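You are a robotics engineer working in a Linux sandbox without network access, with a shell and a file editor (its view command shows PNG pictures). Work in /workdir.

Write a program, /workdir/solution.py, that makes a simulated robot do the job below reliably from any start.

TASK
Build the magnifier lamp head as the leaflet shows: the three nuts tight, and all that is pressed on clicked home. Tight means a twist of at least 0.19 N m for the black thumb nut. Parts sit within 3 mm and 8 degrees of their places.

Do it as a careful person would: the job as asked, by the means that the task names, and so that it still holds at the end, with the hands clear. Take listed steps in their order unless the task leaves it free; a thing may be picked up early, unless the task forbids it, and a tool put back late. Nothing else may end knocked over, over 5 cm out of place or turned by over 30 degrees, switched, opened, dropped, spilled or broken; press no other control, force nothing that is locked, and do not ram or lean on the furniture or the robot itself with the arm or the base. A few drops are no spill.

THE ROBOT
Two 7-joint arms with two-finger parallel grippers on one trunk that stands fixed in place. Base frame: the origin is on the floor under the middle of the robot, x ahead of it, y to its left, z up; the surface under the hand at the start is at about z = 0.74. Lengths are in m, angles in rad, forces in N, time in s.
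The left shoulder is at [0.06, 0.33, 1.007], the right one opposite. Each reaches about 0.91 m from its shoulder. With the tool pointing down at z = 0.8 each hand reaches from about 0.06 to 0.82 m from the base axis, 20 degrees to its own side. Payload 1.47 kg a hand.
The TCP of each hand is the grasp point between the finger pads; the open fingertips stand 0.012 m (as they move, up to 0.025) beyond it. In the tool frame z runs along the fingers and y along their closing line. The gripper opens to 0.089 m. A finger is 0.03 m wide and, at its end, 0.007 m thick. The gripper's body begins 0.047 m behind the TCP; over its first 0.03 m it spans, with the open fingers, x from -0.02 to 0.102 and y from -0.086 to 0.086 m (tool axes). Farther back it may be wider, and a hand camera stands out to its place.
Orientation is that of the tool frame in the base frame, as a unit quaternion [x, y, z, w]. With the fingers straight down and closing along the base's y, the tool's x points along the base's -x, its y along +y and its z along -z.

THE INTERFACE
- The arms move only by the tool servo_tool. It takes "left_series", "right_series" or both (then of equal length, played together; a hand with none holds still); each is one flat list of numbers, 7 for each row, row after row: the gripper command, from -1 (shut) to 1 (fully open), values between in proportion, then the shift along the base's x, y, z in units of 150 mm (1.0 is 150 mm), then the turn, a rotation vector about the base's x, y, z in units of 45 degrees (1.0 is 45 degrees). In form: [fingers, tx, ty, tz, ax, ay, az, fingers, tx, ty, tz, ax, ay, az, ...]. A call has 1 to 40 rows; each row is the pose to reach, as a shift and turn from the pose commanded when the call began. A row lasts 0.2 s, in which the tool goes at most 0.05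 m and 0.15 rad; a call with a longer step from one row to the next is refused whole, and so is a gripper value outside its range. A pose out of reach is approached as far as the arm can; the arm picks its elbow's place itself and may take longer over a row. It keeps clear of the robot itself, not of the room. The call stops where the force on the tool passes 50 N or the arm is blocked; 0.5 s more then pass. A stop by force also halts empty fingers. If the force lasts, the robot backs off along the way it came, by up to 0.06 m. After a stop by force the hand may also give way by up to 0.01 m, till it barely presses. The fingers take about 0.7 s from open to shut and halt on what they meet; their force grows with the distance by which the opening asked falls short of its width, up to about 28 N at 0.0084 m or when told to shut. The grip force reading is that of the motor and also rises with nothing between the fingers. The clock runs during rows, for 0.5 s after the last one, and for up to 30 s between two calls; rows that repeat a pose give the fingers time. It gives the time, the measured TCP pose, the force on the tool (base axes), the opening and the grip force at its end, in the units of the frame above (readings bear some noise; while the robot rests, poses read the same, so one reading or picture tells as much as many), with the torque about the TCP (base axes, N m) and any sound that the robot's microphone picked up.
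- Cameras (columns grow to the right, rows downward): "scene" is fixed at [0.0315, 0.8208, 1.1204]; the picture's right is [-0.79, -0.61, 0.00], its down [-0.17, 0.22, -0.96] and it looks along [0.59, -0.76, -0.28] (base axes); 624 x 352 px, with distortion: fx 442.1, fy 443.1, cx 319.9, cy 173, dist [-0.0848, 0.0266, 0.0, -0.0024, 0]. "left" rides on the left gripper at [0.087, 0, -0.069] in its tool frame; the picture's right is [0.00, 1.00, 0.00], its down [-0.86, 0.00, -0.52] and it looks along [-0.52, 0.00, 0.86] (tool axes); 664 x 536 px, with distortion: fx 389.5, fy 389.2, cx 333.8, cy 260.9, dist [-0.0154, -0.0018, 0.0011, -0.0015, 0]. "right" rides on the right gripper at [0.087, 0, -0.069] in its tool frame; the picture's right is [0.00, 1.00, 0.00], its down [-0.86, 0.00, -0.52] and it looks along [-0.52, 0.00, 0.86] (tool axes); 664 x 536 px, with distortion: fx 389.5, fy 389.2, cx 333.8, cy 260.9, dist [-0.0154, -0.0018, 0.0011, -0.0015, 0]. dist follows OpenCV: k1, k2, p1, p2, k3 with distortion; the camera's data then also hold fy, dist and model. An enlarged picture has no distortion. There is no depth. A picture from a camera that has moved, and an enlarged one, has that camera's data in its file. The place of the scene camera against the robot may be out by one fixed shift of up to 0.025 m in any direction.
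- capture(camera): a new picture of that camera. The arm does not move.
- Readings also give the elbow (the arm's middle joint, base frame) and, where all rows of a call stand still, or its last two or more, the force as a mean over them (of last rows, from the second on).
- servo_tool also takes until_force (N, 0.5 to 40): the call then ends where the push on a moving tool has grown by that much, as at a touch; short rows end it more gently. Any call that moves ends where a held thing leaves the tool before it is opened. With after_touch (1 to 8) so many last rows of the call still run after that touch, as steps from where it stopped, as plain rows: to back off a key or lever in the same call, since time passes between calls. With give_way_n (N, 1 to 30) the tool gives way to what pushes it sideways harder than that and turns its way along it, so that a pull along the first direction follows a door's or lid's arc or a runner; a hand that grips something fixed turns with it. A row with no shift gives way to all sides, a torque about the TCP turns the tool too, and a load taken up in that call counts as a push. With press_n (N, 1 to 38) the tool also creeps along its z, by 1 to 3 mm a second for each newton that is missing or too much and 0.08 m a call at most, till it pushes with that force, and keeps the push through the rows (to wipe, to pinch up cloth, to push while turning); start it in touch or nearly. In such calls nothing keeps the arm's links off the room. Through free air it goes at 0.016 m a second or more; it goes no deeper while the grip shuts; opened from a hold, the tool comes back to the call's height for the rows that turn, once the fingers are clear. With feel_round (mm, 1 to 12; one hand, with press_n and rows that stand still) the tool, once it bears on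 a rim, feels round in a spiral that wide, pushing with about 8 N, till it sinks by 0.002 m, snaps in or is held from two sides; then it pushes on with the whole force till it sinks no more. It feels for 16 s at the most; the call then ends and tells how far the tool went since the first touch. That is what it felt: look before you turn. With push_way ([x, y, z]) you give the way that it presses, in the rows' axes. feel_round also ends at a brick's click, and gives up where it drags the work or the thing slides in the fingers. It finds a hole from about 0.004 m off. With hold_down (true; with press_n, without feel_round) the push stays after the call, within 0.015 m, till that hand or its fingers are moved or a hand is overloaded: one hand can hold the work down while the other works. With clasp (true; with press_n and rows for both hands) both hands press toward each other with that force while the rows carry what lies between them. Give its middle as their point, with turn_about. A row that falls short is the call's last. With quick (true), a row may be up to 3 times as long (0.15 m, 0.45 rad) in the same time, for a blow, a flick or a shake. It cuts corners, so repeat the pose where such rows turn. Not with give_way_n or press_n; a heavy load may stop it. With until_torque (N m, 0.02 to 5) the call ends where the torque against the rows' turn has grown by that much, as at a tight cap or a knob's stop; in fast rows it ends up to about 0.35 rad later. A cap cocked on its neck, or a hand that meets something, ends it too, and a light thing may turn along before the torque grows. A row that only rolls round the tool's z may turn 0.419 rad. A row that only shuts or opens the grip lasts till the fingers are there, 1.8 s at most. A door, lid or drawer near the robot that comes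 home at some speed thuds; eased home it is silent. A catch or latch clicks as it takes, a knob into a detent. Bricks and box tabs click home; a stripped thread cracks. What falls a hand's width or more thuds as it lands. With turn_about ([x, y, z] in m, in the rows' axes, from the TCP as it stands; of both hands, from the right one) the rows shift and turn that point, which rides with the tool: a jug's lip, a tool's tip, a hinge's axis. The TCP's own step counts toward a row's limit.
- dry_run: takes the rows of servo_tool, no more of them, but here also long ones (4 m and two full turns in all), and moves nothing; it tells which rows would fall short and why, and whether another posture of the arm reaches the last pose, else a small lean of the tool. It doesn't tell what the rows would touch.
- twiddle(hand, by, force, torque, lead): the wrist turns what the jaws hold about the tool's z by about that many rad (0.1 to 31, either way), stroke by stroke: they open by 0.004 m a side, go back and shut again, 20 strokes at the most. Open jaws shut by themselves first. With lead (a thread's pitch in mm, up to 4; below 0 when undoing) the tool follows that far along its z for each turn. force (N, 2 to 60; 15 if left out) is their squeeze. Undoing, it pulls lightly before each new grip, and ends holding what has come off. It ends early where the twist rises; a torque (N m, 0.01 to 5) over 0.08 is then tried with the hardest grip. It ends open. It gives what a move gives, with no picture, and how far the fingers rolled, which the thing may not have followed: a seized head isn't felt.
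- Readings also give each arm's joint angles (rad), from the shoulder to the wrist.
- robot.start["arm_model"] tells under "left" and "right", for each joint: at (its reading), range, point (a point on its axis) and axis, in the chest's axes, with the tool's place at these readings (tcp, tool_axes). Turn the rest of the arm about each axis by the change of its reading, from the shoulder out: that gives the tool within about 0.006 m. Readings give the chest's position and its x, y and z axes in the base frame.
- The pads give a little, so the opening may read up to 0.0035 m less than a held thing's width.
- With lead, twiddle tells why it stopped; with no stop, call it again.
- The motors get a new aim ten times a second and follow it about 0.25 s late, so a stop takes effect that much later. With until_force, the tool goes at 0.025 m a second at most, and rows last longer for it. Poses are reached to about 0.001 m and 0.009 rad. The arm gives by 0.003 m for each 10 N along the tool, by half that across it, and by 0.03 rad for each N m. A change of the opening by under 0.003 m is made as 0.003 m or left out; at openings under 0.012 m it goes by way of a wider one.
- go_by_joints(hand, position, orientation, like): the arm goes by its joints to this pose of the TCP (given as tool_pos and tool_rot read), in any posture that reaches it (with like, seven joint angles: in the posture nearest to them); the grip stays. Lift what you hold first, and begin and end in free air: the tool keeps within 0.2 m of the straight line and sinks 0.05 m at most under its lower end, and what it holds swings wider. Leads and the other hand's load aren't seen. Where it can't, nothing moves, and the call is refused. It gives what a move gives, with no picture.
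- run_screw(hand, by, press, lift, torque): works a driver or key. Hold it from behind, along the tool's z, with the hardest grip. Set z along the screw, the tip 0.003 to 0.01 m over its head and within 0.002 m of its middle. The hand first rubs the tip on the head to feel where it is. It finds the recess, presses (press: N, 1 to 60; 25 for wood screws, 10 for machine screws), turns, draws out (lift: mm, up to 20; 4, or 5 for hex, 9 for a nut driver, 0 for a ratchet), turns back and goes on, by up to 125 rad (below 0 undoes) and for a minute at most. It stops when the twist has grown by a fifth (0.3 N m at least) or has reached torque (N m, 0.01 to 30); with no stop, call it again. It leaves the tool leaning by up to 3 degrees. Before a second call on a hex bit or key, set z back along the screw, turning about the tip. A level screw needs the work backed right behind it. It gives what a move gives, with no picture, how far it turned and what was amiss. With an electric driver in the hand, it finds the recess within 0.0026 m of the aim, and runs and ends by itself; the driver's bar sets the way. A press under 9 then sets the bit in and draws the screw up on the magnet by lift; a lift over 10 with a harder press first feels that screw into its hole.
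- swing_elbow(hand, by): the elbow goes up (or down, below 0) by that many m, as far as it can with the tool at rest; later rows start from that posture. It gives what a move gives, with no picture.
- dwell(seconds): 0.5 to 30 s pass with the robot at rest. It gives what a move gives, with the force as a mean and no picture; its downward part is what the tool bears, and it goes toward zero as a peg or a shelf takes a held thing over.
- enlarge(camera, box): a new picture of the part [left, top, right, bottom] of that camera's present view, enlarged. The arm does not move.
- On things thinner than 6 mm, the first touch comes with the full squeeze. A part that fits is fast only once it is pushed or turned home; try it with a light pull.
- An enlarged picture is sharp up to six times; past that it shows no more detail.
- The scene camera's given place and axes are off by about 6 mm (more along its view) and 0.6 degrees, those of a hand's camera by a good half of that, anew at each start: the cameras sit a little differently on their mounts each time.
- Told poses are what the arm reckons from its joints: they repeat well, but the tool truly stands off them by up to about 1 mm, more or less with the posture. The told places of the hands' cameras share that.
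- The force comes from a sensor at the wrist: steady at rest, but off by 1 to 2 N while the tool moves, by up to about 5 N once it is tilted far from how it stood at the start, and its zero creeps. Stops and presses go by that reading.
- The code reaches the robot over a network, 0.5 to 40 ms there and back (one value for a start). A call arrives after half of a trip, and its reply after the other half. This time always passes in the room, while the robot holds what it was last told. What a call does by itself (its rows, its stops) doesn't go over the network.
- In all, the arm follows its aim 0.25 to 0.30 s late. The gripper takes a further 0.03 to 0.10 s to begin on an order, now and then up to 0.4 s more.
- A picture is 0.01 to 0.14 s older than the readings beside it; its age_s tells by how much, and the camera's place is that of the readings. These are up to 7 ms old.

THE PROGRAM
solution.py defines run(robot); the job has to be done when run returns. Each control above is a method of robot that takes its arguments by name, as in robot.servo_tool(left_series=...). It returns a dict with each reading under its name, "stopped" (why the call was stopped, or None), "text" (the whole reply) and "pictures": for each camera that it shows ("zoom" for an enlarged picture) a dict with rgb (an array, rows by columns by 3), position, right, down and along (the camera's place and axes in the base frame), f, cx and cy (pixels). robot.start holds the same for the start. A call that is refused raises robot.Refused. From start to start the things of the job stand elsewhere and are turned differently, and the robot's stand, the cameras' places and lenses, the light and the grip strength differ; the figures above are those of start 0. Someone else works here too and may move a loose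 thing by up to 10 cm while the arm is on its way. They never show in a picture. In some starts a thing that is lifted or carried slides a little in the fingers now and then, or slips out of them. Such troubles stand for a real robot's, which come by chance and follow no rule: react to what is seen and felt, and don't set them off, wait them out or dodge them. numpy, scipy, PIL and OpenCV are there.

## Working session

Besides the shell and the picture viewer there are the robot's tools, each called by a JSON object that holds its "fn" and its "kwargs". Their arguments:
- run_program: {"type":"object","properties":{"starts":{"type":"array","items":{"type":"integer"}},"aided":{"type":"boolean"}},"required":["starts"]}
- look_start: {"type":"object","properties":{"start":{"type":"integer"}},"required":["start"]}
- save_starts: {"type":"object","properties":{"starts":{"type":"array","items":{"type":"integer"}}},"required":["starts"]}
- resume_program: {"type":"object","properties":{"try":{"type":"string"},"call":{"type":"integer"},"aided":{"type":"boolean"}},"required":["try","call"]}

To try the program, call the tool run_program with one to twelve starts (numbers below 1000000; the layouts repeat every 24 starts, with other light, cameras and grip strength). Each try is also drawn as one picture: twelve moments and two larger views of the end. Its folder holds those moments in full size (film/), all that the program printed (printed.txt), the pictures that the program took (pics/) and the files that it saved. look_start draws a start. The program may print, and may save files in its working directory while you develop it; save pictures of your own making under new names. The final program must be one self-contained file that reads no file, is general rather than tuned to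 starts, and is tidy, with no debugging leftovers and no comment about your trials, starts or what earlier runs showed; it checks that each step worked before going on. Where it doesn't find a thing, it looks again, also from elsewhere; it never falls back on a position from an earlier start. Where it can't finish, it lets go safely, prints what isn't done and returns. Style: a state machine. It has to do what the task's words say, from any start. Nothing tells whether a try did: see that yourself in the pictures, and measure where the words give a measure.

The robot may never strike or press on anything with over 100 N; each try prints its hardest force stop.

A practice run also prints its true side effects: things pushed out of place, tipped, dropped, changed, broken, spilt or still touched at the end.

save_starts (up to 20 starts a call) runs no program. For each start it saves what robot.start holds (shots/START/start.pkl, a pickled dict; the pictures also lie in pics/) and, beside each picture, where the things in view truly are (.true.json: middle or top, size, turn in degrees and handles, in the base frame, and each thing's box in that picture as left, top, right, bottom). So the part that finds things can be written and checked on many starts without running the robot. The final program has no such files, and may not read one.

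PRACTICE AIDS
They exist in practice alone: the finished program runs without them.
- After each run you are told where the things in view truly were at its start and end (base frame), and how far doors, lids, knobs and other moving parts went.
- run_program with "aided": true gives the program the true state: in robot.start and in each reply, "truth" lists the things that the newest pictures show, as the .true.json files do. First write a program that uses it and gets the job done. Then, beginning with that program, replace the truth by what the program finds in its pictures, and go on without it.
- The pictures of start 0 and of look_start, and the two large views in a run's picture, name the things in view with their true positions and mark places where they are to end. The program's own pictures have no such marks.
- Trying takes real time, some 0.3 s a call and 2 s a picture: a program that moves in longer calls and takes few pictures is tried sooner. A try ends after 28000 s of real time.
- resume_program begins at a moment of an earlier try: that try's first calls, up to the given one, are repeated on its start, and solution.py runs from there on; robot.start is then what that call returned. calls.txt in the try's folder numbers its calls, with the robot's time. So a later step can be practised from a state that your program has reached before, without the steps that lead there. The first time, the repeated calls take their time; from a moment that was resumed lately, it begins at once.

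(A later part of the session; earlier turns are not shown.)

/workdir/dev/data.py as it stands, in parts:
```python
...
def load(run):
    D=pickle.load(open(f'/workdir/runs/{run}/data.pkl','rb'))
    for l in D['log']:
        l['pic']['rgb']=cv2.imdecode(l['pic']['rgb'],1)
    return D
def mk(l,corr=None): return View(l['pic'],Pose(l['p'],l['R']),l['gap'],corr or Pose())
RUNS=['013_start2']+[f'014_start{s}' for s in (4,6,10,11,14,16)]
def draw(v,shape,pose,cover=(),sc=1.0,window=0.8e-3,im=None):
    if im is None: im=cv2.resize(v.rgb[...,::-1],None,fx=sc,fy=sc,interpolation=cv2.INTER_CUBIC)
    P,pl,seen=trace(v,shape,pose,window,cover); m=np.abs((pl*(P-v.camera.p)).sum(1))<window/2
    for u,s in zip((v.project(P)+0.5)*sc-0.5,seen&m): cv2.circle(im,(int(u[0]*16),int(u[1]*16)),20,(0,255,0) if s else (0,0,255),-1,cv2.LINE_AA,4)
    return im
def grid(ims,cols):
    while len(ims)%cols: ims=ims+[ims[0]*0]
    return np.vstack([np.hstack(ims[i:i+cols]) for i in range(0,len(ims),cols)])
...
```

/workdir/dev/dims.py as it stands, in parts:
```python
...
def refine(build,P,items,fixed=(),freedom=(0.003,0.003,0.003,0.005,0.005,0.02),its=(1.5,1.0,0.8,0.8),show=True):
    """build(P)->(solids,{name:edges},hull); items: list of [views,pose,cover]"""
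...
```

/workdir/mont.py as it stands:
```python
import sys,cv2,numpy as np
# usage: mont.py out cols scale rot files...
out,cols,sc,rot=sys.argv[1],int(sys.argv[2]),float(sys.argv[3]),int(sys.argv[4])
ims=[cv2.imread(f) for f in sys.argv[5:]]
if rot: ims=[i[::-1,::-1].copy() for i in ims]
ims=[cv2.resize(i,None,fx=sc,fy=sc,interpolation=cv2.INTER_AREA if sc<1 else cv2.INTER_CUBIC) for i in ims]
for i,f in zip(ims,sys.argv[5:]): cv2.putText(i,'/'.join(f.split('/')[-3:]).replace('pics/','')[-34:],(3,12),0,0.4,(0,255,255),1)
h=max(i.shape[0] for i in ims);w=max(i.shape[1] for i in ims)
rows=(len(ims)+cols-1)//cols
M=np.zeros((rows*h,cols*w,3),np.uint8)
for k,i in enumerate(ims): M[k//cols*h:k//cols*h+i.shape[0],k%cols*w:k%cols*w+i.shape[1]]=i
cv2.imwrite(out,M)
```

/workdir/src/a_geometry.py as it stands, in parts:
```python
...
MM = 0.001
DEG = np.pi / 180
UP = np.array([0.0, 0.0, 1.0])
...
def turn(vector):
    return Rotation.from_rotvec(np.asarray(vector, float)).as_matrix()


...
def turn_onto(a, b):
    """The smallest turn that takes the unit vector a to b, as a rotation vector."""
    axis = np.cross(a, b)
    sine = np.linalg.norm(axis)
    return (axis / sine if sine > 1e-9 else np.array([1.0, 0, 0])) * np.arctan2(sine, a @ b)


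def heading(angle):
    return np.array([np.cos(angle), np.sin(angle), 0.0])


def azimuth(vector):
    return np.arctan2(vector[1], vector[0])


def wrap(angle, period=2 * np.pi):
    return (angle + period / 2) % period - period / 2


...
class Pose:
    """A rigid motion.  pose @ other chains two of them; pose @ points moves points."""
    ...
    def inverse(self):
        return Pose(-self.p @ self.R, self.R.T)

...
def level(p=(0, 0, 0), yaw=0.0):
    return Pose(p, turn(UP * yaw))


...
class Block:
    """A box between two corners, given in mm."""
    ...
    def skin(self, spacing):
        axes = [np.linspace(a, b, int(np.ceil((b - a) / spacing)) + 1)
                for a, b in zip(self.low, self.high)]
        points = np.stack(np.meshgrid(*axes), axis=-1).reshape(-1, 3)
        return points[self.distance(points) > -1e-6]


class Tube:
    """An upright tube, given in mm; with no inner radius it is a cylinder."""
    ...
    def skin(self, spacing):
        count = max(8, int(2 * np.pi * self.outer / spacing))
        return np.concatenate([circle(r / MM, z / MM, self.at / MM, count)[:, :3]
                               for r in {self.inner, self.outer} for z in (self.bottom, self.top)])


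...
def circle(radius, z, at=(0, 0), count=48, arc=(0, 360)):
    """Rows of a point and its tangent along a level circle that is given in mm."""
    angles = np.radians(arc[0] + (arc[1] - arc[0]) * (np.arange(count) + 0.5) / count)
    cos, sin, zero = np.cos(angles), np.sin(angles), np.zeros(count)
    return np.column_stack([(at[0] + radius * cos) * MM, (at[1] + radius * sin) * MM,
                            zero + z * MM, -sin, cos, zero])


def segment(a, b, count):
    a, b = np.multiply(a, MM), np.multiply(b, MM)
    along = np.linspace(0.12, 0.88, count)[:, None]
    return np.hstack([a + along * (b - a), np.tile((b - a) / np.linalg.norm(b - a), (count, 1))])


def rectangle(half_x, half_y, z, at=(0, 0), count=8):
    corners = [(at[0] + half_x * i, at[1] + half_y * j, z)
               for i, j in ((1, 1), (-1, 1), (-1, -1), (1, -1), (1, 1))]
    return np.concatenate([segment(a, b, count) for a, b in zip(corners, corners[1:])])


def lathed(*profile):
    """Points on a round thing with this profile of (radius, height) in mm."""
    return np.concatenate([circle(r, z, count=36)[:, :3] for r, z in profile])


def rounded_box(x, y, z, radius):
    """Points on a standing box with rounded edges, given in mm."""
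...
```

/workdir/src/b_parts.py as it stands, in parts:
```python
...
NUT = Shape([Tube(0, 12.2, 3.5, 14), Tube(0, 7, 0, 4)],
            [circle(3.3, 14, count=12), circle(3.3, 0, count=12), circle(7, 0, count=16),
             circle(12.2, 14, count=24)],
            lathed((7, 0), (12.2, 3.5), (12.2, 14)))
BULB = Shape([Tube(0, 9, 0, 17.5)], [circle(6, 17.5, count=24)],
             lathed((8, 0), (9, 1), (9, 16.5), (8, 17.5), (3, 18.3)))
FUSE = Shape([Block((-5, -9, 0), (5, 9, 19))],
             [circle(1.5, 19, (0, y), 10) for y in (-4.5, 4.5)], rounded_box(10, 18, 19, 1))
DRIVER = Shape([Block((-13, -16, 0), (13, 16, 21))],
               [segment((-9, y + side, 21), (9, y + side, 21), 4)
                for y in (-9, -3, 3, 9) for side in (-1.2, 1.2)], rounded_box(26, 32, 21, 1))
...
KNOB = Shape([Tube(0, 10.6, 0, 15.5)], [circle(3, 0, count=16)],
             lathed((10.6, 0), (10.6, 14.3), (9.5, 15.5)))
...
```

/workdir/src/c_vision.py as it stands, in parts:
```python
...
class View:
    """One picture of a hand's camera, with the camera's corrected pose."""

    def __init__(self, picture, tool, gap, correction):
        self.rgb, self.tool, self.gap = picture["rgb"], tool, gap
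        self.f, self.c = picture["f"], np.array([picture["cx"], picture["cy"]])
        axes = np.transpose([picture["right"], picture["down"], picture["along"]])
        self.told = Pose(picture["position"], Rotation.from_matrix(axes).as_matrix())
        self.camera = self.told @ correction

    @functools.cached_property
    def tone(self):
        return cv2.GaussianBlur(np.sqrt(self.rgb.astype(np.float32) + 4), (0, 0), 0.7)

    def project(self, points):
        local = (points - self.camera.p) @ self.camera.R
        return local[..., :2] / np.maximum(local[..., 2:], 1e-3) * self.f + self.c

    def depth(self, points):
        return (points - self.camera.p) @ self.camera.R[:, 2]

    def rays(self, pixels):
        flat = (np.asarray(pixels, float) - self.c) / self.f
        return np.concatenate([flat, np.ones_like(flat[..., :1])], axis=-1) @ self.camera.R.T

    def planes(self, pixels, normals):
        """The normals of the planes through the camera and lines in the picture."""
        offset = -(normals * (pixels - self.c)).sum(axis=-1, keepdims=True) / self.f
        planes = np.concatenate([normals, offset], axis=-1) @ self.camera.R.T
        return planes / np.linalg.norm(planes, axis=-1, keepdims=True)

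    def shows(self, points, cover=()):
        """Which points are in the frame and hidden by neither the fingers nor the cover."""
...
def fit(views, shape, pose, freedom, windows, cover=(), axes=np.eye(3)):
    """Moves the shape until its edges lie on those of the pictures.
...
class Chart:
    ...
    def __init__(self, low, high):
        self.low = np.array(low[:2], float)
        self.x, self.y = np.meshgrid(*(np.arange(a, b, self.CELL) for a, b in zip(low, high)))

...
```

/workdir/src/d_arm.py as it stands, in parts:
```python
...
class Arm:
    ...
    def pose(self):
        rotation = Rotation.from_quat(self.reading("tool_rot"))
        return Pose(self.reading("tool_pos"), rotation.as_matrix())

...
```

```bash
cd /workdir/src && cat >> b_parts.py <<'E'


@dataclass(frozen=True)
class Paint:
    """A colour: hue and its spread in degrees, and least saturation.  No hue means black."""
    hue: float = None
    spread: float = 0.0
    saturation: float = 0.0


MAT_BLUE = Paint(213, 20, 0.25)
MAT_RGB = np.array([76.0, 96.0, 121.0])
E
python3 - <<'E'
s=open('c_vision.py').read()
s=s.replace('''    def __init__(self, picture, tool, gap, correction):
        self.rgb, self.tool, self.gap = picture["rgb"], tool, gap
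''','''    def __init__(self, picture, tool, gap, correction, balance=1.0):
        self.rgb, self.tool, self.gap, self.balance = picture["rgb"], tool, gap, balance
''')
s=s.replace('''    def project(self, points):''','''    @functools.cached_property
    def hsv(self):
        smooth = cv2.GaussianBlur((self.rgb * self.balance / 255).astype(np.float32), (0, 0), 1)
        return cv2.cvtColor(smooth, cv2.COLOR_RGB2HSV)

    def painted(self, paint):
        """1 for the pixels of this colour."""
        hue, saturation, value = cv2.split(self.hsv)
        if paint.hue is None:
            mask = (value < 0.6 * np.percentile(value[::4, ::4], 60)) & (saturation < 0.3)
        else:
            mask = (abs(wrap(hue - paint.hue, 360)) < paint.spread) & (saturation > paint.saturation)
        return mask.astype(np.float32)

    def project(self, points):''')
s+='''

def blob(view, paint, centre, radius):
    """The border pixels of the patch of this colour that lies in a ball about the centre."""
    middle, reach = view.project(centre), view.f * radius / view.depth(centre)
    disc = cv2.circle(np.zeros(view.rgb.shape[:2], np.uint8), middle.astype(int), int(reach), 1, -1)
    brush = cv2.getStructuringElement(cv2.MORPH_ELLIPSE, (2 * int(reach / 22) + 1,) * 2)
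    mask = cv2.morphologyEx(disc * view.painted(paint).astype(np.uint8), cv2.MORPH_OPEN, brush)
    borders = cv2.findContours(mask, cv2.RETR_EXTERNAL, cv2.CHAIN_APPROX_SIMPLE)[0]
    border = max(borders, key=lambda b: cv2.contourArea(cv2.convexHull(b)), default=None)
    if border is None or cv2.contourArea(cv2.convexHull(border)) < 0.25 * reach ** 2:
        return None
    return border[:, 0].astype(float)


def all_attitudes(spins):
    """Turns that point a part's top in all directions, with each of these spins about it."""
    height = np.linspace(1, -1, 240)
    tops = [np.sqrt(1 - z * z) * heading(2.39996 * i) + z * UP for i, z in enumerate(height)]
    return np.array([turn(turn_onto(UP, top)) for top in tops])[:, None] @ spins


def candidates(views, shape, paint, centre, spins, most=12):
    """Poses, with their tops in different directions, that fill the coloured patch in each view."""
    middle = UP * shape.hull[:, 2].max() / 2
    hull = shape.hull - middle
    attitudes = all_attitudes(np.array([turn(UP * spin) for spin in spins])).reshape(-1, 3, 3)
    ways = np.array([heading(angle)[:2] for angle in np.arange(20) * np.pi / 10])
    for margin in (9 * MM, 3 * MM):
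        planes, levels = [], []
        for view in views:
            border = blob(view, paint, centre, np.linalg.norm(hull, axis=1).max() + margin)
            if border is None:
                return []
            planes.append(view.planes(border[(border @ ways.T).argmax(axis=0)], ways))
            levels.append(planes[-1] @ view.camera.p)
        planes = np.concatenate(planes)
        room = np.concatenate(levels) - ((planes @ attitudes) @ hull.T).max(axis=2)
        weights = np.ones_like(room)
        for scale in np.array([4, 2, 1, 1]) * MM:
            weighted = planes.T * weights[:, None]
            centres = np.linalg.solve(weighted @ planes + 1e-6 * np.eye(3),
                                      weighted @ room[..., None])[..., 0]
            weights = 1 / (1 + ((room - centres @ planes.T) / scale) ** 2)
        order = np.argsort(-weights.sum(axis=1))
        centre = centres[order[0]]
    poses = []
    while len(poses) < most and len(order):
        R = attitudes[order[0]]
        poses.append(Pose(centres[order[0]] - R @ middle, R))
        order = order[attitudes[order, :, 2] @ R[:, 2] < np.cos(28 * DEG)]
    return poses
'''
open('c_vision.py','w').write(s)
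E
cd ../dev && cat > t6.py <<'E'
exec(open('/workdir/dev/data.py').read())
C=pickle.load(open('cal.pkl','rb'))
K={'black thumb nut':(NUT,Paint(),[0]),'yellow bulb unit':(BULB,Paint(49,11,0.35),[0]),'purple bulb unit':(BULB,Paint(265,22,0.2),[0]),'lamp driver':(DRIVER,Paint(123,27,0.22),np.arange(12)*15*DEG),
'red plug-in fuse':(FUSE,Paint(0,10,0.35),np.arange(12)*15*DEG),'dimmer knob':(KNOB,Paint(22,7,0.6),[0])}
out=[];ims=[]
for run in RUNS:
    D=load(run)
    for t in D['truth']:
        if t['name'] not in K or (len(sys.argv)>1 and not any(a in t['name'] for a in sys.argv[1:])): continue
        ls=[l for l in D['log'] if l['label']==(t['name'],tuple(t['centre']))]
        if not ls: continue
        side=ls[0]['side']; c=Pose(*C[run,side][:2])
        ov=mk([l for l in D['log'] if l['side']==side][0]); g=MAT_RGB/np.median(ov.rgb[ov.painted(MAT_BLUE)>0],axis=0); g/=g.mean()
        vs=[View(l['pic'],Pose(l['p'],l['R']),l['gap'],c,g) for l in ls]
        sh,paint,spins=K[t['name']]; t0=time.time()
        cs=candidates(vs,sh,paint,np.array(t['centre'])+[0.003,-0.003,0.002],spins)
        if not cs: print(run,t['name'],'NONE'); continue
        fs=[fit(vs,sh,p,(.005,.005,.005,.3,.3,.3),(2,1.5,1,.7,.7)) for p in cs]
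        o=np.argsort([-f.merit for f in fs]); b=fs[o[0]]; alt=[fs[i] for i in o if fs[i].pose.R[:,2]@b.pose.R[:,2]<0.8][0]
        mid=b.pose@(UP*sh.hull[:,2].max()/2); e=(mid-t['centre'])*1e3
        out.append((run,t['name'],b.pose.p,b.pose.R,side,g,tuple(t['centre'])))
        bad=abs(b.pose.tilt/DEG-t['tilt'])>4 or b.merit-alt.merit<12 or abs(e).max()>1.8 or b.share<0.75
        if bad or t['tilt']>5: print('!' if bad else ' ',run[4:],t['name'][:9],e,'tilt',round(b.pose.tilt/DEG),t['tilt'],'top az',round(azimuth(b.pose.R[:,2])/DEG),t['yaw'],'rank',o[0],'share %.2f'%b.share,b.merit,alt.merit,round(time.time()-t0,1))
        if bad: ims+=[cv2.resize(draw(v,sh,b.pose,window=.7e-3)[68:468,132:532],(300,300),interpolation=cv2.INTER_AREA) for v in vs]
if len(sys.argv)==1: pickle.dump(out,open('small.pkl','wb'))
if ims: cv2.imwrite('/tmp/a.png',grid(ims[:30],6))
E
time python3 t6.py
```

```text
  start2 black thu [ 1.42  0.33 -0.23] tilt 90 90 top az -180 -90.0 rank 0 share 0.77 74.5 -20.0 0.2
  start2 yellow bu [-0.47  0.08 -0.38] tilt 89 90 top az 179 89.0 rank 0 share 0.82 62.0 29.0 0.2
  start2 lamp driv [1.16 0.33 0.92] tilt 22 22 top az -2 121.0 rank 1 share 0.98 115.0 65.0 0.3
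! start2 red plug- [1.18 0.19 0.11] tilt 90 90 top az -116 154.0 rank 3 share 0.77 44.0 41.0 0.3
  start4 black thu [-0.44  0.02 -0.04] tilt 22 20 top az -94 17.0 rank 0 share 0.80 76.0 9.0 0.2
  start4 red plug- [-0.46 -0.42 -0.09] tilt 91 90 top az -92 -1.0 rank 0 share 0.77 45.0 33.0 0.3
  start4 dimmer kn [ 0.29 -0.57  0.16] tilt 35 34 top az -171 -12.0 rank 1 share 0.95 65.0 30.0 0.2
  start6 black thu [ 0.5  -0.91  0.31] tilt 24 25 top az 164 50.0 rank 0 share 0.77 67.0 11.0 0.2
  start6 purple bu [-0.72 -0.05 -0.08] tilt 89 90 top az -179 92.0 rank 0 share 0.79 55.0 27.0 0.2
! start6 purple bu [ 0.17 -0.08 -0.19] tilt 91 90 top az -178 -88.0 rank 0 share 0.75 48.0 38.0 0.2
! start6 red plug- [-0.17  0.17  1.77] tilt 88 90 top az -151 119.0 rank 2 share 0.63 21.0 15.0 0.3
  start10 black thu [-0.6  -1.3   0.15] tilt 22 21 top az 179 -2.0 rank 9 share 0.89 99.0 41.5 0.2
! start10 yellow bu [ 0.09 -1.13  0.19] tilt 91 90 top az -90 1.0 rank 1 share 0.76 49.0 48.0 0.2
  start10 lamp driv [-0.53 -1.   -0.02] tilt 90 90 top az -160 111.0 rank 0 share 0.81 64.0 27.0 0.3
! start10 red plug- [-0.35 -1.32  0.52] tilt 89 90 top az 79 171.0 rank 0 share 0.73 43.0 31.0 0.3
! start11 black thu [-0.56  0.98  3.82] tilt 177 0 top az 151 28.0 rank 9 share 0.65 40.0 6.0 0.2
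! start11 black thu [ 1.89 -0.23  1.57] tilt 1 0 top az -134 82.0 rank 0 share 0.69 47.0 -0.5 0.2
! start11 purple bu [-0.54 -0.02  2.03] tilt 0 0 top az -95 -84.0 rank 0 share 0.74 52.0 38.0 0.2
  start11 lamp driv [ 0.   -0.8   0.04] tilt 33 33 top az -147 -56.0 rank 1 share 0.90 96.0 49.0 0.3
! start11 red plug- [ 1.17 -0.31 -0.72] tilt 94 90 top az -52 -142.0 rank 0 share 0.83 54.0 53.0 0.3
  start14 black thu [-0.57  1.38 -0.44] tilt 57 57 top az 174 106.0 rank 0 share 0.90 105.0 16.0 0.2
! start14 yellow bu [-0.2  -0.06  0.99] tilt 1 0 top az -100 164.0 rank 0 share 0.69 42.0 32.0 0.2
! start14 yellow bu [-0.25 -0.63  0.44] tilt 88 90 top az -92 178.0 rank 0 share 0.86 60.0 56.0 0.2
! start14 purple bu [-1.34  0.08  0.02] tilt 91 90 top az -178 -88.0 rank 0 share 0.87 62.0 52.0 0.2
! start14 red plug- [-0.8   1.88  0.05] tilt 85 90 top az 118 26.0 rank 6 share 0.82 52.0 25.0 0.3
  start16 black thu [-0.59  0.09  1.19] tilt 23 23 top az -180 -65.0 rank 1 share 0.92 105.0 39.0 0.2
! start16 purple bu [-0.38 -0.58  0.27] tilt 89 90 top az 1 -89.0 rank 0 share 0.79 48.0 45.0 0.2
  start16 lamp driv [-0.72 -0.2   1.28] tilt 22 21 top az 173 -7.0 rank 1 share 1.00 119.0 71.0 0.3
! start16 red plug- [-0.59 -0.07  1.27] tilt 90 90 top az 109 -161.0 rank 1 share 0.96 75.0 70.0 0.3
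real	0m21.300s
user	0m21.012s
sys	0m0.662s
```

```bash
cd /workdir/dev && cat > t7.py <<'E'
exec(open('/workdir/dev/dims.py').read())
C=pickle.load(open('cal.pkl','rb')); SM=pickle.load(open('small.pkl','rb'))
want=sys.argv[1]; items=[]; ims=[]
for run in RUNS:
    D=load(run)
    for t in D['truth']:
        if want not in t['name']: continue
        ls=[l for l in D['log'] if l['label']==(t['name'],tuple(t['centre']))]
        if not ls: continue
        side=ls[0]['side']; c=Pose(*C[run,side][:2]); vs=[mk(l,c) for l in ls]
        sm=[s for s in SM if s[0]==run and s[6]==tuple(t['centre'])]
        if sm:
            pose=Pose(sm[0][2],sm[0][3])
            if abs(pose.tilt/DEG-t['tilt'])>6: continue
            if want=='bulb' and len(items)>22: continue
        else:
            sh={'cushion':CUSHION,'lens':LENS,'clamp':CLAMP,'hood':HOOD}[want]
            p=np.array(t['centre']); p[2]=0.75; yaw=(t['yaw']+90)*DEG
            if want=='clamp': p-=heading(yaw)*0.0105
            pose=fit(vs,sh,level(p,yaw),(.005,.005,.002,.01,.01,.05),(3,2,1.5,1)).pose
        items.append([vs,pose,[]])
FR=(.003,.003,.003,.1,.1,.1)
if want=='nut':
    P=dict(r=12.2,top=14.,k=3.5,br=7.,hr=3.3,bot=0.)
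    def build(P): return [Tube(0,P['r'],P['k'],P['top']),Tube(0,P['br'],P['bot'],4)],dict(h=circle(P['hr'],P['top'],count=12),hb=circle(P['hr'],P['bot'],count=12),boss=circle(P['br'],P['bot'],count=16),rim=circle(P['r'],P['top'],count=24)),lathed((P['br'],P['bot']),(P['r'],P['k']),(P['r'],P['top']))
    fx=('top',)
if want=='bulb':
    P=dict(r=9.,top=17.5,c=1.,cb=1.,lr=6.,dome=18.3,bot=0.)
    def build(P): return [Tube(0,P['r'],0,P['top'])],dict(l=circle(P['lr'],P['top'],count=24)),lathed((P['r']-P['cb'],0),(P['r'],P['cb']),(P['r'],P['top']-P['c']),(P['r']-P['c'],P['top']),(3,P['dome']))
    fx=('bot',)
if want=='fuse':
    P=dict(x=10.,y=18.,z=19.,r=1.,dr=1.5,dy=4.5)
    def build(P): return [Block((-5,-9,0),(5,9,P['z']))],dict(d=np.vstack([circle(P['dr'],P['z'],(0,s*P['dy']),10) for s in(1,-1)])),rounded_box(P['x'],P['y'],P['z'],P['r'])
    fx=()
if want=='driver':
    P=dict(x=26.,y=32.,z=21.,r=1.,sp=6.,w=1.2)
    def build(P): return [Block((-13,-16,0),(13,16,P['z']))],dict(d=np.vstack([segment((-8,k*P['sp']+s*P['w'],P['z']),(8,k*P['sp']+s*P['w'],P['z']),4) for k in(-1.5,-.5,.5,1.5) for s in(1,-1)])),rounded_box(P['x'],P['y'],P['z'],P['r'])
    fx=()
if want=='knob':
    P=dict(r=10.6,rb=10.6,top=15.5,c=1.1)
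    def build(P): return [Tube(0,P['r'],0,P['top'])],dict(t=circle(P['r']-P['c'],P['top'],count=24)),lathed((P['rb'],0),(P['r'],P['top']-P['c']),(P['r']-P['c'],P['top']))
    fx=()
if want=='hood':
    P=dict(x=75.,y=49.,z=28.,r=1.,tx=37.,ty=24.,sx=0.,sy=0.,sr=2.5,sz=37.)
    def build(P): return [Block((-37,-24,0),(37,24,P['z']))],dict(t=rectangle(P['tx'],P['ty'],P['z'],count=12),s=circle(P['sr'],P['sz'],(P['sx'],P['sy']),12)),rounded_box(P['x'],P['y'],P['z'],P['r'])
    fx=()
if want=='cushion':
    P=dict(r=45.,ri=38.4,z=9.,c=1.2,cb=1.2,rf=38.4,zf=.5)
    def build(P): return [Tube(P['rf'],P['r'],P['zf'],P['z'])],dict(i=circle(P['ri'],P['z']),f=circle(P['rf'],P['zf'])),lathed((P['r']-P['cb'],0),(P['r'],P['cb']),(P['r'],P['z']-P['c']),(P['r']-P['c'],P['z']))
    fx=()
if want=='lens':
    P=dict(r=45.,ri=40.4,z=15.,b=0.)
    def build(P): return [Tube(P['ri'],P['r'],0,P['z']),Tube(0,45,0,4)],dict(i=circle(P['ri'],P['z']),o=circle(P['r'],P['z']),b=circle(P['r']+.01,0)),None
    fx=('b',)
if want=='clamp':
    P=dict(ri=39.2,ro=43.,z=13.,e=9.5,h=3.55,t=3.,s=60.,rf=48.3)
    def build(P):
        S=[P['s']*heading(a*DEG)[:2] for a in(0,120,240)]
        return [Tube(P['ri'],P['ro'],0,P['z']),Tube(P['ri'],P['rf'],0,P['t']),*(Tube(P['h'],P['e'],0,P['t'],a) for a in S)],dict(i=circle(P['ri'],P['z']),o=circle(P['ro'],P['z']),f=circle(P['ri']-.01,0),
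          h=np.vstack([circle(P['h'],P['t'],a,16) for a in S]),hb=np.vstack([circle(P['h']-.01,0,a,16) for a in S]),e=np.vstack([circle(P['e'],P['t'],a,12,(k-80,k+80)) for a,k in zip(S,(0,120,240))]),fl=np.vstack([circle(P['rf'],P['t'],count=12,arc=(k+20,k+100)) for k in(0,120,240)])),None
    fx=()
sh=refine(build,P,items,fixed=fx,freedom=FR,its=(1.5,1.2,1,.8,.6,.6))
print('z',np.array([it[1].p[2]*1e3-750 for it in items if it[1].tilt<.1]))
def crop(v,pose):
    im=draw(v,sh,pose,window=.7e-3); u=v.project(pose@(UP*.008)); r=int(v.f*(np.abs(sh.skin(.01)).max()+.004)/v.depth(pose.p)); 
    return cv2.resize(cv2.getRectSubPix(im,(2*r,2*r),tuple(u)),(320,320),interpolation=cv2.INTER_AREA)
sel=sorted(items,key=lambda it:-it[1].tilt)[:2]
cv2.imwrite(f'/tmp/p_{want}.png',grid([crop(v,it[1]) for it in sel for v in it[0]],6))
E
for w in nut bulb fuse driver knob hood cushion lens clamp; do echo $w; python3 t7.py $w; done; cd ..; python3 mont.py /tmp/a.png 1 1 0 /tmp/p_{nut,bulb,fuse,driver,hood,cushion,clamp}.png
```

```text
nut
{'r': 12.33, 'top': 14.0, 'k': 4.08, 'br': 7.33, 'hr': 3.23, 'bot': -0.12}
{'h': (0.93, 0.08), 'boss': (0.85, 0.08), 'rim': (0.89, 0.1), 'hull': (0.9, 0.13), 'hb': (0.42, 0.42)}
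z [ 0.06 -0.49 -0.15 -0.04  0.2  -0.08  0.05 -0.03 -9.86  1.43 -9.98  0.05  0.88  1.06]
bulb
{'r': 9.0, 'top': 18.11, 'c': 1.04, 'cb': 1.2, 'lr': 5.98, 'dome': 18.39, 'bot': 0.0}
{'l': (0.94, 0.06), 'hull': (0.95, 0.07)}
z [  0.47 -10.18  -9.71 -10.05  -0.18   0.19   0.42   0.08  -9.95   0.2    0.24  -0.16 -10.02  -0.07  -0.21   0.28  -0.27   0.11  -0.38]
fuse
{'x': 10.09, 'y': 18.01, 'z': 19.01, 'r': 1.19, 'dr': 1.51, 'dy': 4.96}
{'d': (0.57, 0.06), 'hull': (0.87, 0.06)}
z []
driver
{'x': 26.1, 'y': 32.01, 'z': 21.22, 'r': 1.41, 'sp': 6.01, 'w': 1.09}
{'d': (0.95, 0.04), 'hull': (0.93, 0.08)}
z [-9.86 -9.82 -0.55]
knob
{'r': 10.64, 'rb': 10.88, 'top': 15.37, 'c': 1.62}
{'t': (0.75, 0.09), 'hull': (0.94, 0.08)}
z [ 0.07  0.44  0.35  0.19  0.3  -8.73]
hood
{'x': 74.77, 'y': 48.98, 'z': 26.01, 'r': 0.17, 'tx': 37.4, 'ty': 24.46, 'sx': -0.14, 'sy': 0.03, 'sr': 2.39, 'sz': 36.37}
{'t': (0.88, 0.08), 's': (0.69, 0.17), 'hull': (0.83, 0.08)}
z [-0.12  0.36  0.89  0.14 -0.4   0.15 -0.03]
cushion
{'r': 45.08, 'ri': 39.41, 'z': 8.99, 'c': 0.99, 'cb': 1.32, 'rf': 39.43, 'zf': 0.28}
{'i': (0.98, 0.07), 'f': (0.98, 0.07), 'hull': (0.98, 0.07)}
z [-0.35 -0.09 -0.14 -0.14 -0.8  -0.18 -0.42]
lens
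{'r': 45.07, 'ri': 40.32, 'z': 13.39, 'b': 0.0}
{'i': (0.9, 0.07), 'o': (0.9, 0.07), 'b': (0.72, 0.14)}
z [ 1.13  1.69  1.8   1.31 -0.01  1.54  1.44]
clamp
{'ri': 40.35, 'ro': 44.04, 'z': 12.48, 'e': 9.33, 'h': 3.55, 't': 2.4, 's': 60.01, 'rf': 48.83}
{'i': (0.93, 0.09), 'o': (0.89, 0.09), 'f': (0.86, 0.11), 'h': (0.92, 0.11), 'hb': (0.77, 0.18), 'e': (0.94, 0.11), 'fl': (0.89, 0.12)}
z [ 0.21  0.14  0.51  0.43 -0.44  0.56  1.32]
```

View /tmp/a.png

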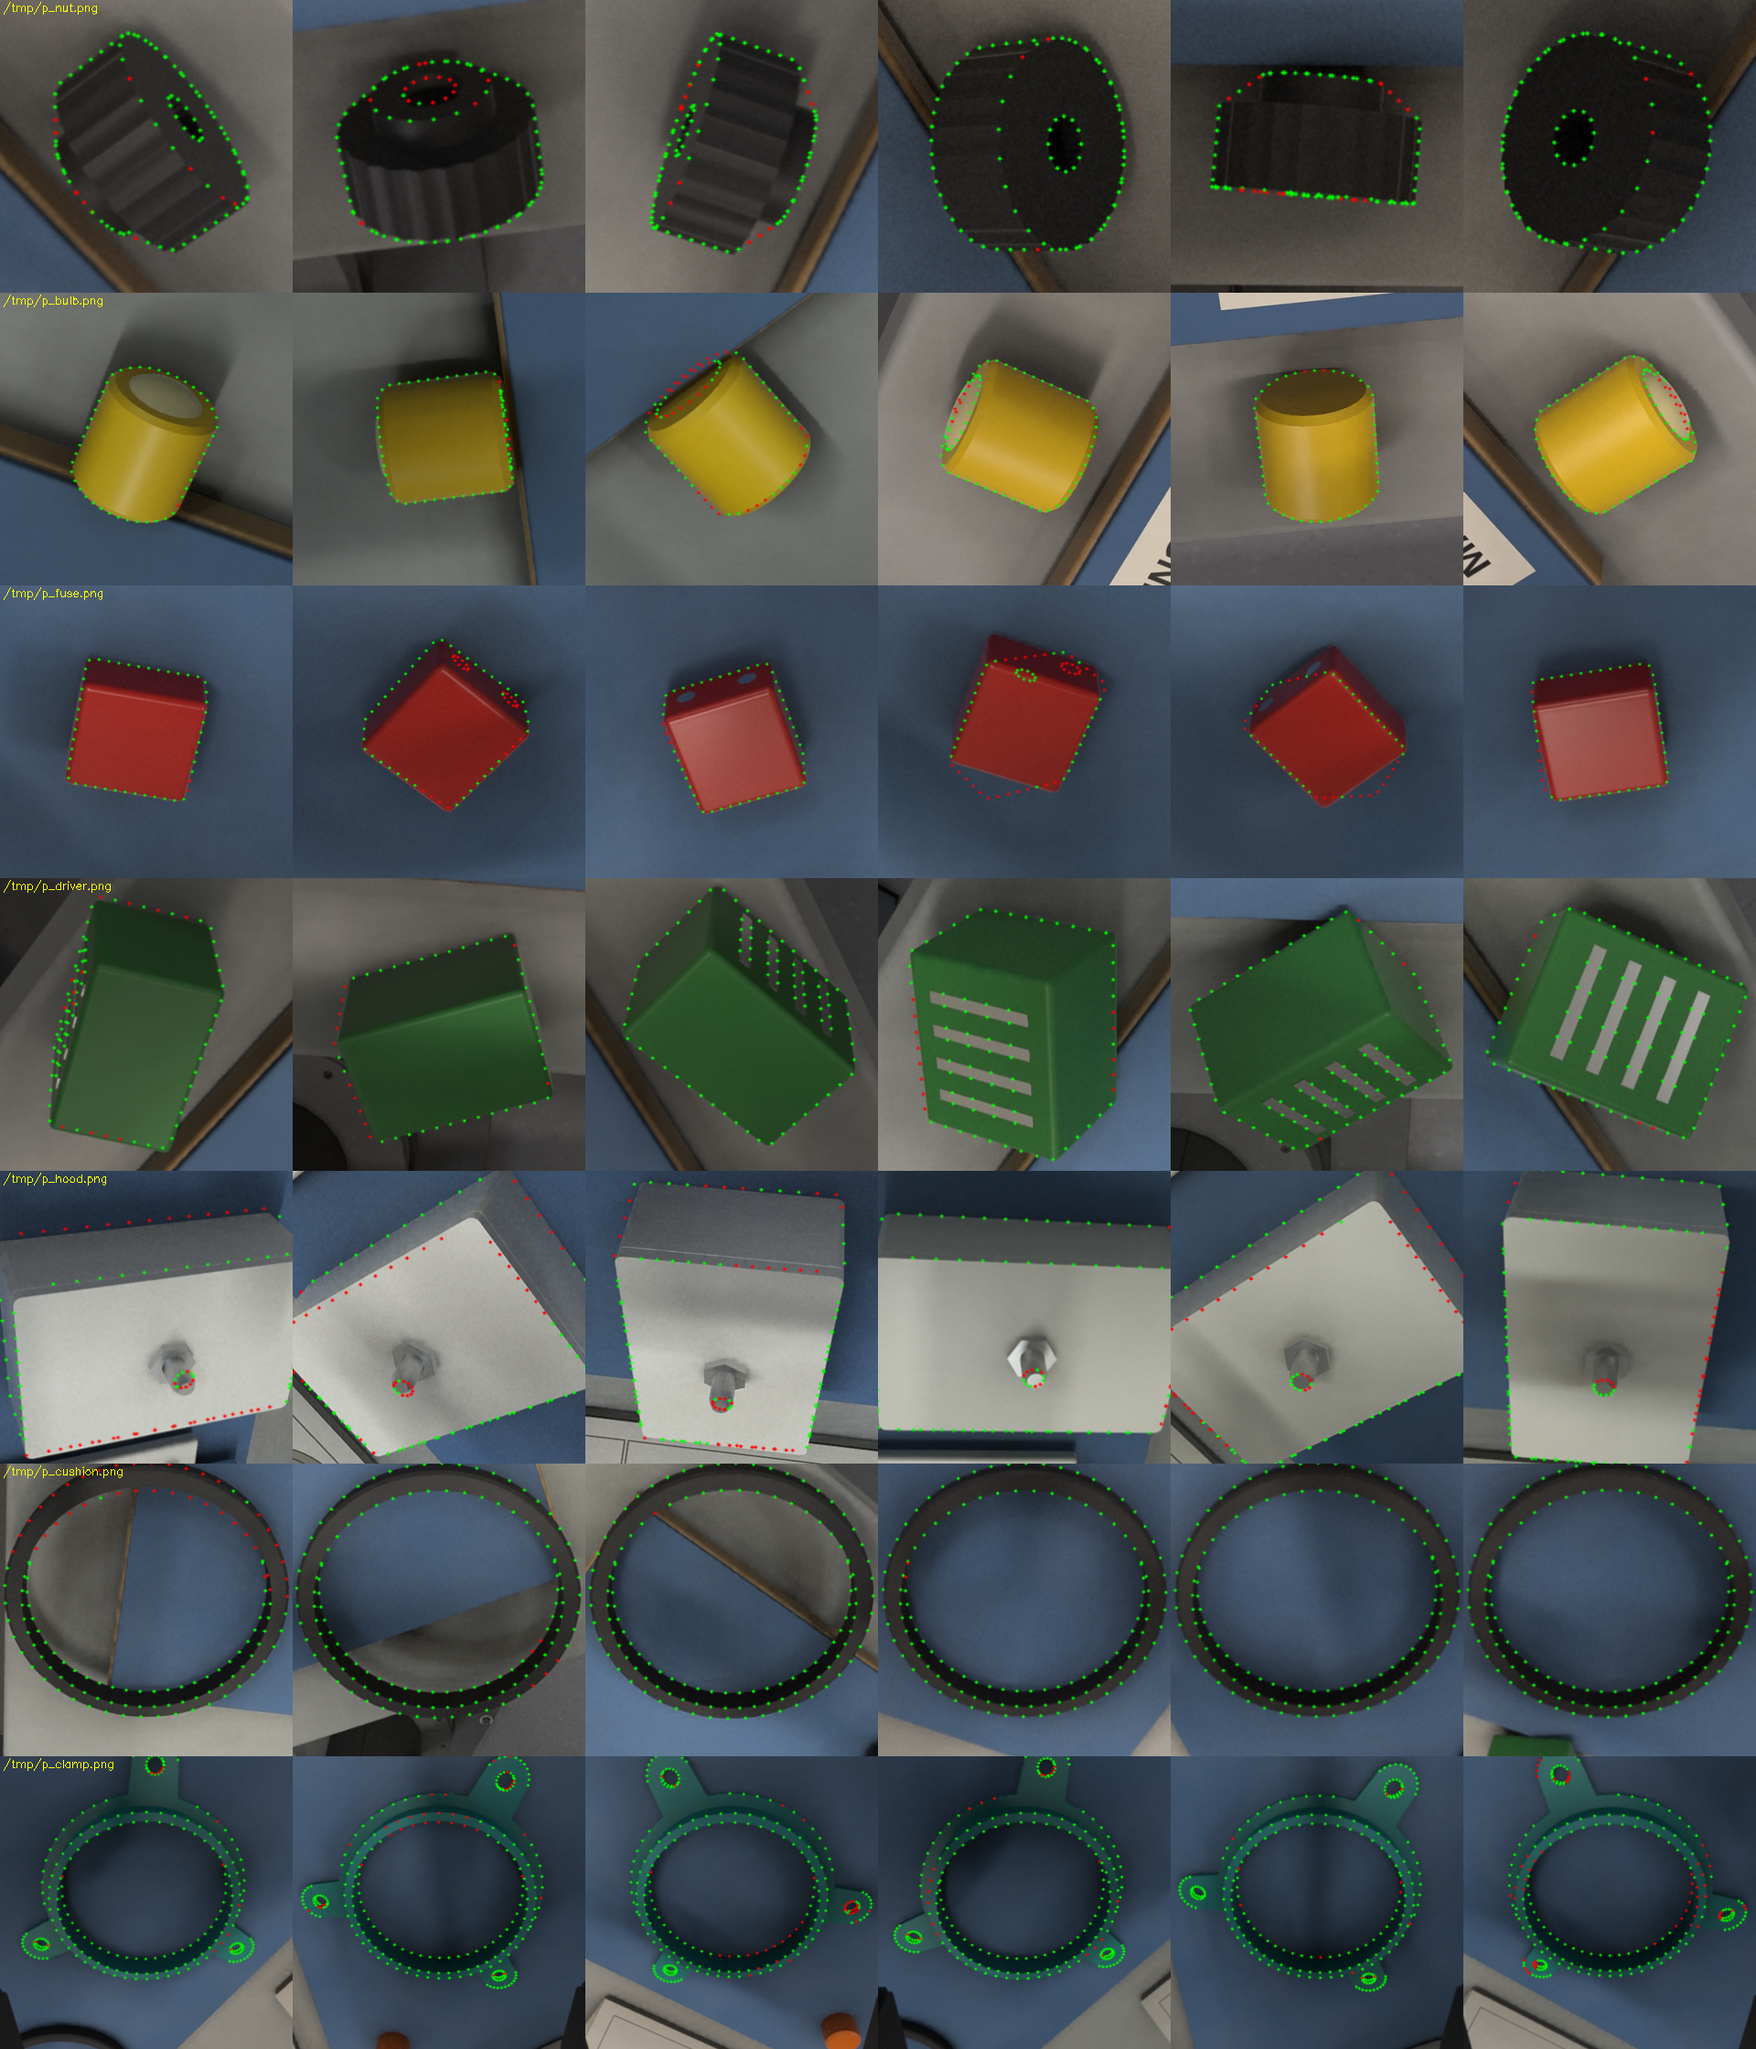

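```bash
cd /workdir/dev && cat > t8.py <<'E'
exec(open('/workdir/dev/data.py').read())
for run in RUNS[3:]:
    D=load(run)
    for side in('left','right'):
        ls=[l for l in D['log'] if l['side']==side]; M=[Pose(l['p'],l['R']).inverse()@mk(l).told for l in ls]
        m=np.median([x.p for x in M],axis=0)
        print(run,side,np.percentile([np.linalg.norm(x.p-m)*1e3 for x in M],[50,90,100]),np.percentile([l['pic']['age_s'] for l in ls],[0,50,100]))
C=pickle.load(open('cal.pkl','rb')); SM=pickle.load(open('small.pkl','rb'))
D=load('014_start11')
for s in SM:
    if s[0]!='014_start11': continue
    ls=[l for l in D['log'] if l['label']==(s[1],s[6])]; c=Pose(*C[s[0],s[4]][:2]); pose=Pose(s[2],s[3])
    sh={'bl':NUT,'ye':BULB,'pu':BULB,'la':DRIVER,'re':FUSE,'di':KNOB}[s[1][:2]]
    out=[]
    for l in ls:
        v=mk(l,c); f=fit([v],sh,pose,(.005,.005,1e-5,1e-4,1e-4,.1),(3,2,1,.7),axes=v.camera.R); out.append(np.r_[((f.pose.p-pose.p)@v.camera.R)[:2]*1e3,f.share,l['pic']['age_s']])
    print(s[1][:6],s[4],s[6],*out)
E
python3 t8.py
```

```text
014_start10 left [0.29 0.58 0.73] [0.01 0.03 0.05]
014_start10 right [1.22 1.61 1.79] [0.01 0.03 0.05]
014_start11 left [0.37 0.9  1.2 ] [0.07 0.09 0.1 ]
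014_start11 right [1.26 1.68 1.85] [0.07 0.08 0.1 ]
014_start14 left [0.39 0.61 1.  ] [0.02 0.04 0.05]
014_start14 right [1.09 1.75 1.95] [0.02 0.04 0.05]
014_start16 left [0.33 0.63 0.78] [0.01 0.03 0.05]
014_start16 right [1.12 1.39 1.67] [0.02 0.03 0.05]
black  left (0.597, 0.197, 0.757) [0.05 0.01 0.74 0.1 ] [-0.11  0.14  0.72  0.09] [-0.24 -0.24  0.71  0.1 ]
black  left (0.522, 0.052, 0.747) [-0.08 -0.14  0.94  0.07] [-0.12  0.09  1.    0.1 ] [0.37 0.05 0.95 0.09]
black  right (0.563, -0.254, 0.757) [ 1.06 -1.87  0.99  0.09] [-0.08  0.03  0.98  0.08] [-0.04  0.04  0.98  0.1 ]
yellow left (0.681, 0.159, 0.759) [-0.02  0.05  1.    0.08] [-0.07 -0.08  1.    0.08] [ 0.73 -0.21  1.    0.1 ]
yellow left (0.576, 0.417, 0.749) [-0.02  0.03  0.96  0.08] [ 0.55 -0.17  1.    0.1 ] [ 0.06 -0.01  1.    0.07]
yellow left (0.542, 0.302, 0.759) [ 0.16 -0.03  0.99  0.1 ] [0.38 0.8  1.   0.09] [-0.02 -0.01  1.    0.09]
purple left (0.517, 0.42, 0.749) [ 0.98 -0.77  0.92  0.08] [0.01 0.01 0.97 0.1 ] [-0.03  0.    0.97  0.1 ]
purple left (0.518, 0.135, 0.749) [ 0.08 -0.06  1.    0.1 ] [0.15 0.69 0.99 0.1 ] [-0.1   0.01  1.    0.09]
purple left (0.664, 0.209, 0.759) [0.01 0.03 1.   0.1 ] [ 0.58 -0.37  0.89  0.09] [-0.01  0.02  0.97  0.09]
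lamp d right (0.519, -0.147, 0.755) [ 0.38 -0.07  1.    0.07] [0.08 0.05 1.   0.07] [ 0.   -0.01  0.94  0.09]
red pl right (0.686, -0.237, 0.755) [-0.04 -0.25  1.    0.07] [-0.01  0.09  0.71  0.09] [ 0.36 -0.23  0.98  0.08]
dimmer right (0.701, -0.182, 0.758) [0.05 0.06 1.   0.1 ] [-0.11 -0.01  0.96  0.09] [ 0.17 -0.07  1.    0.09]
```

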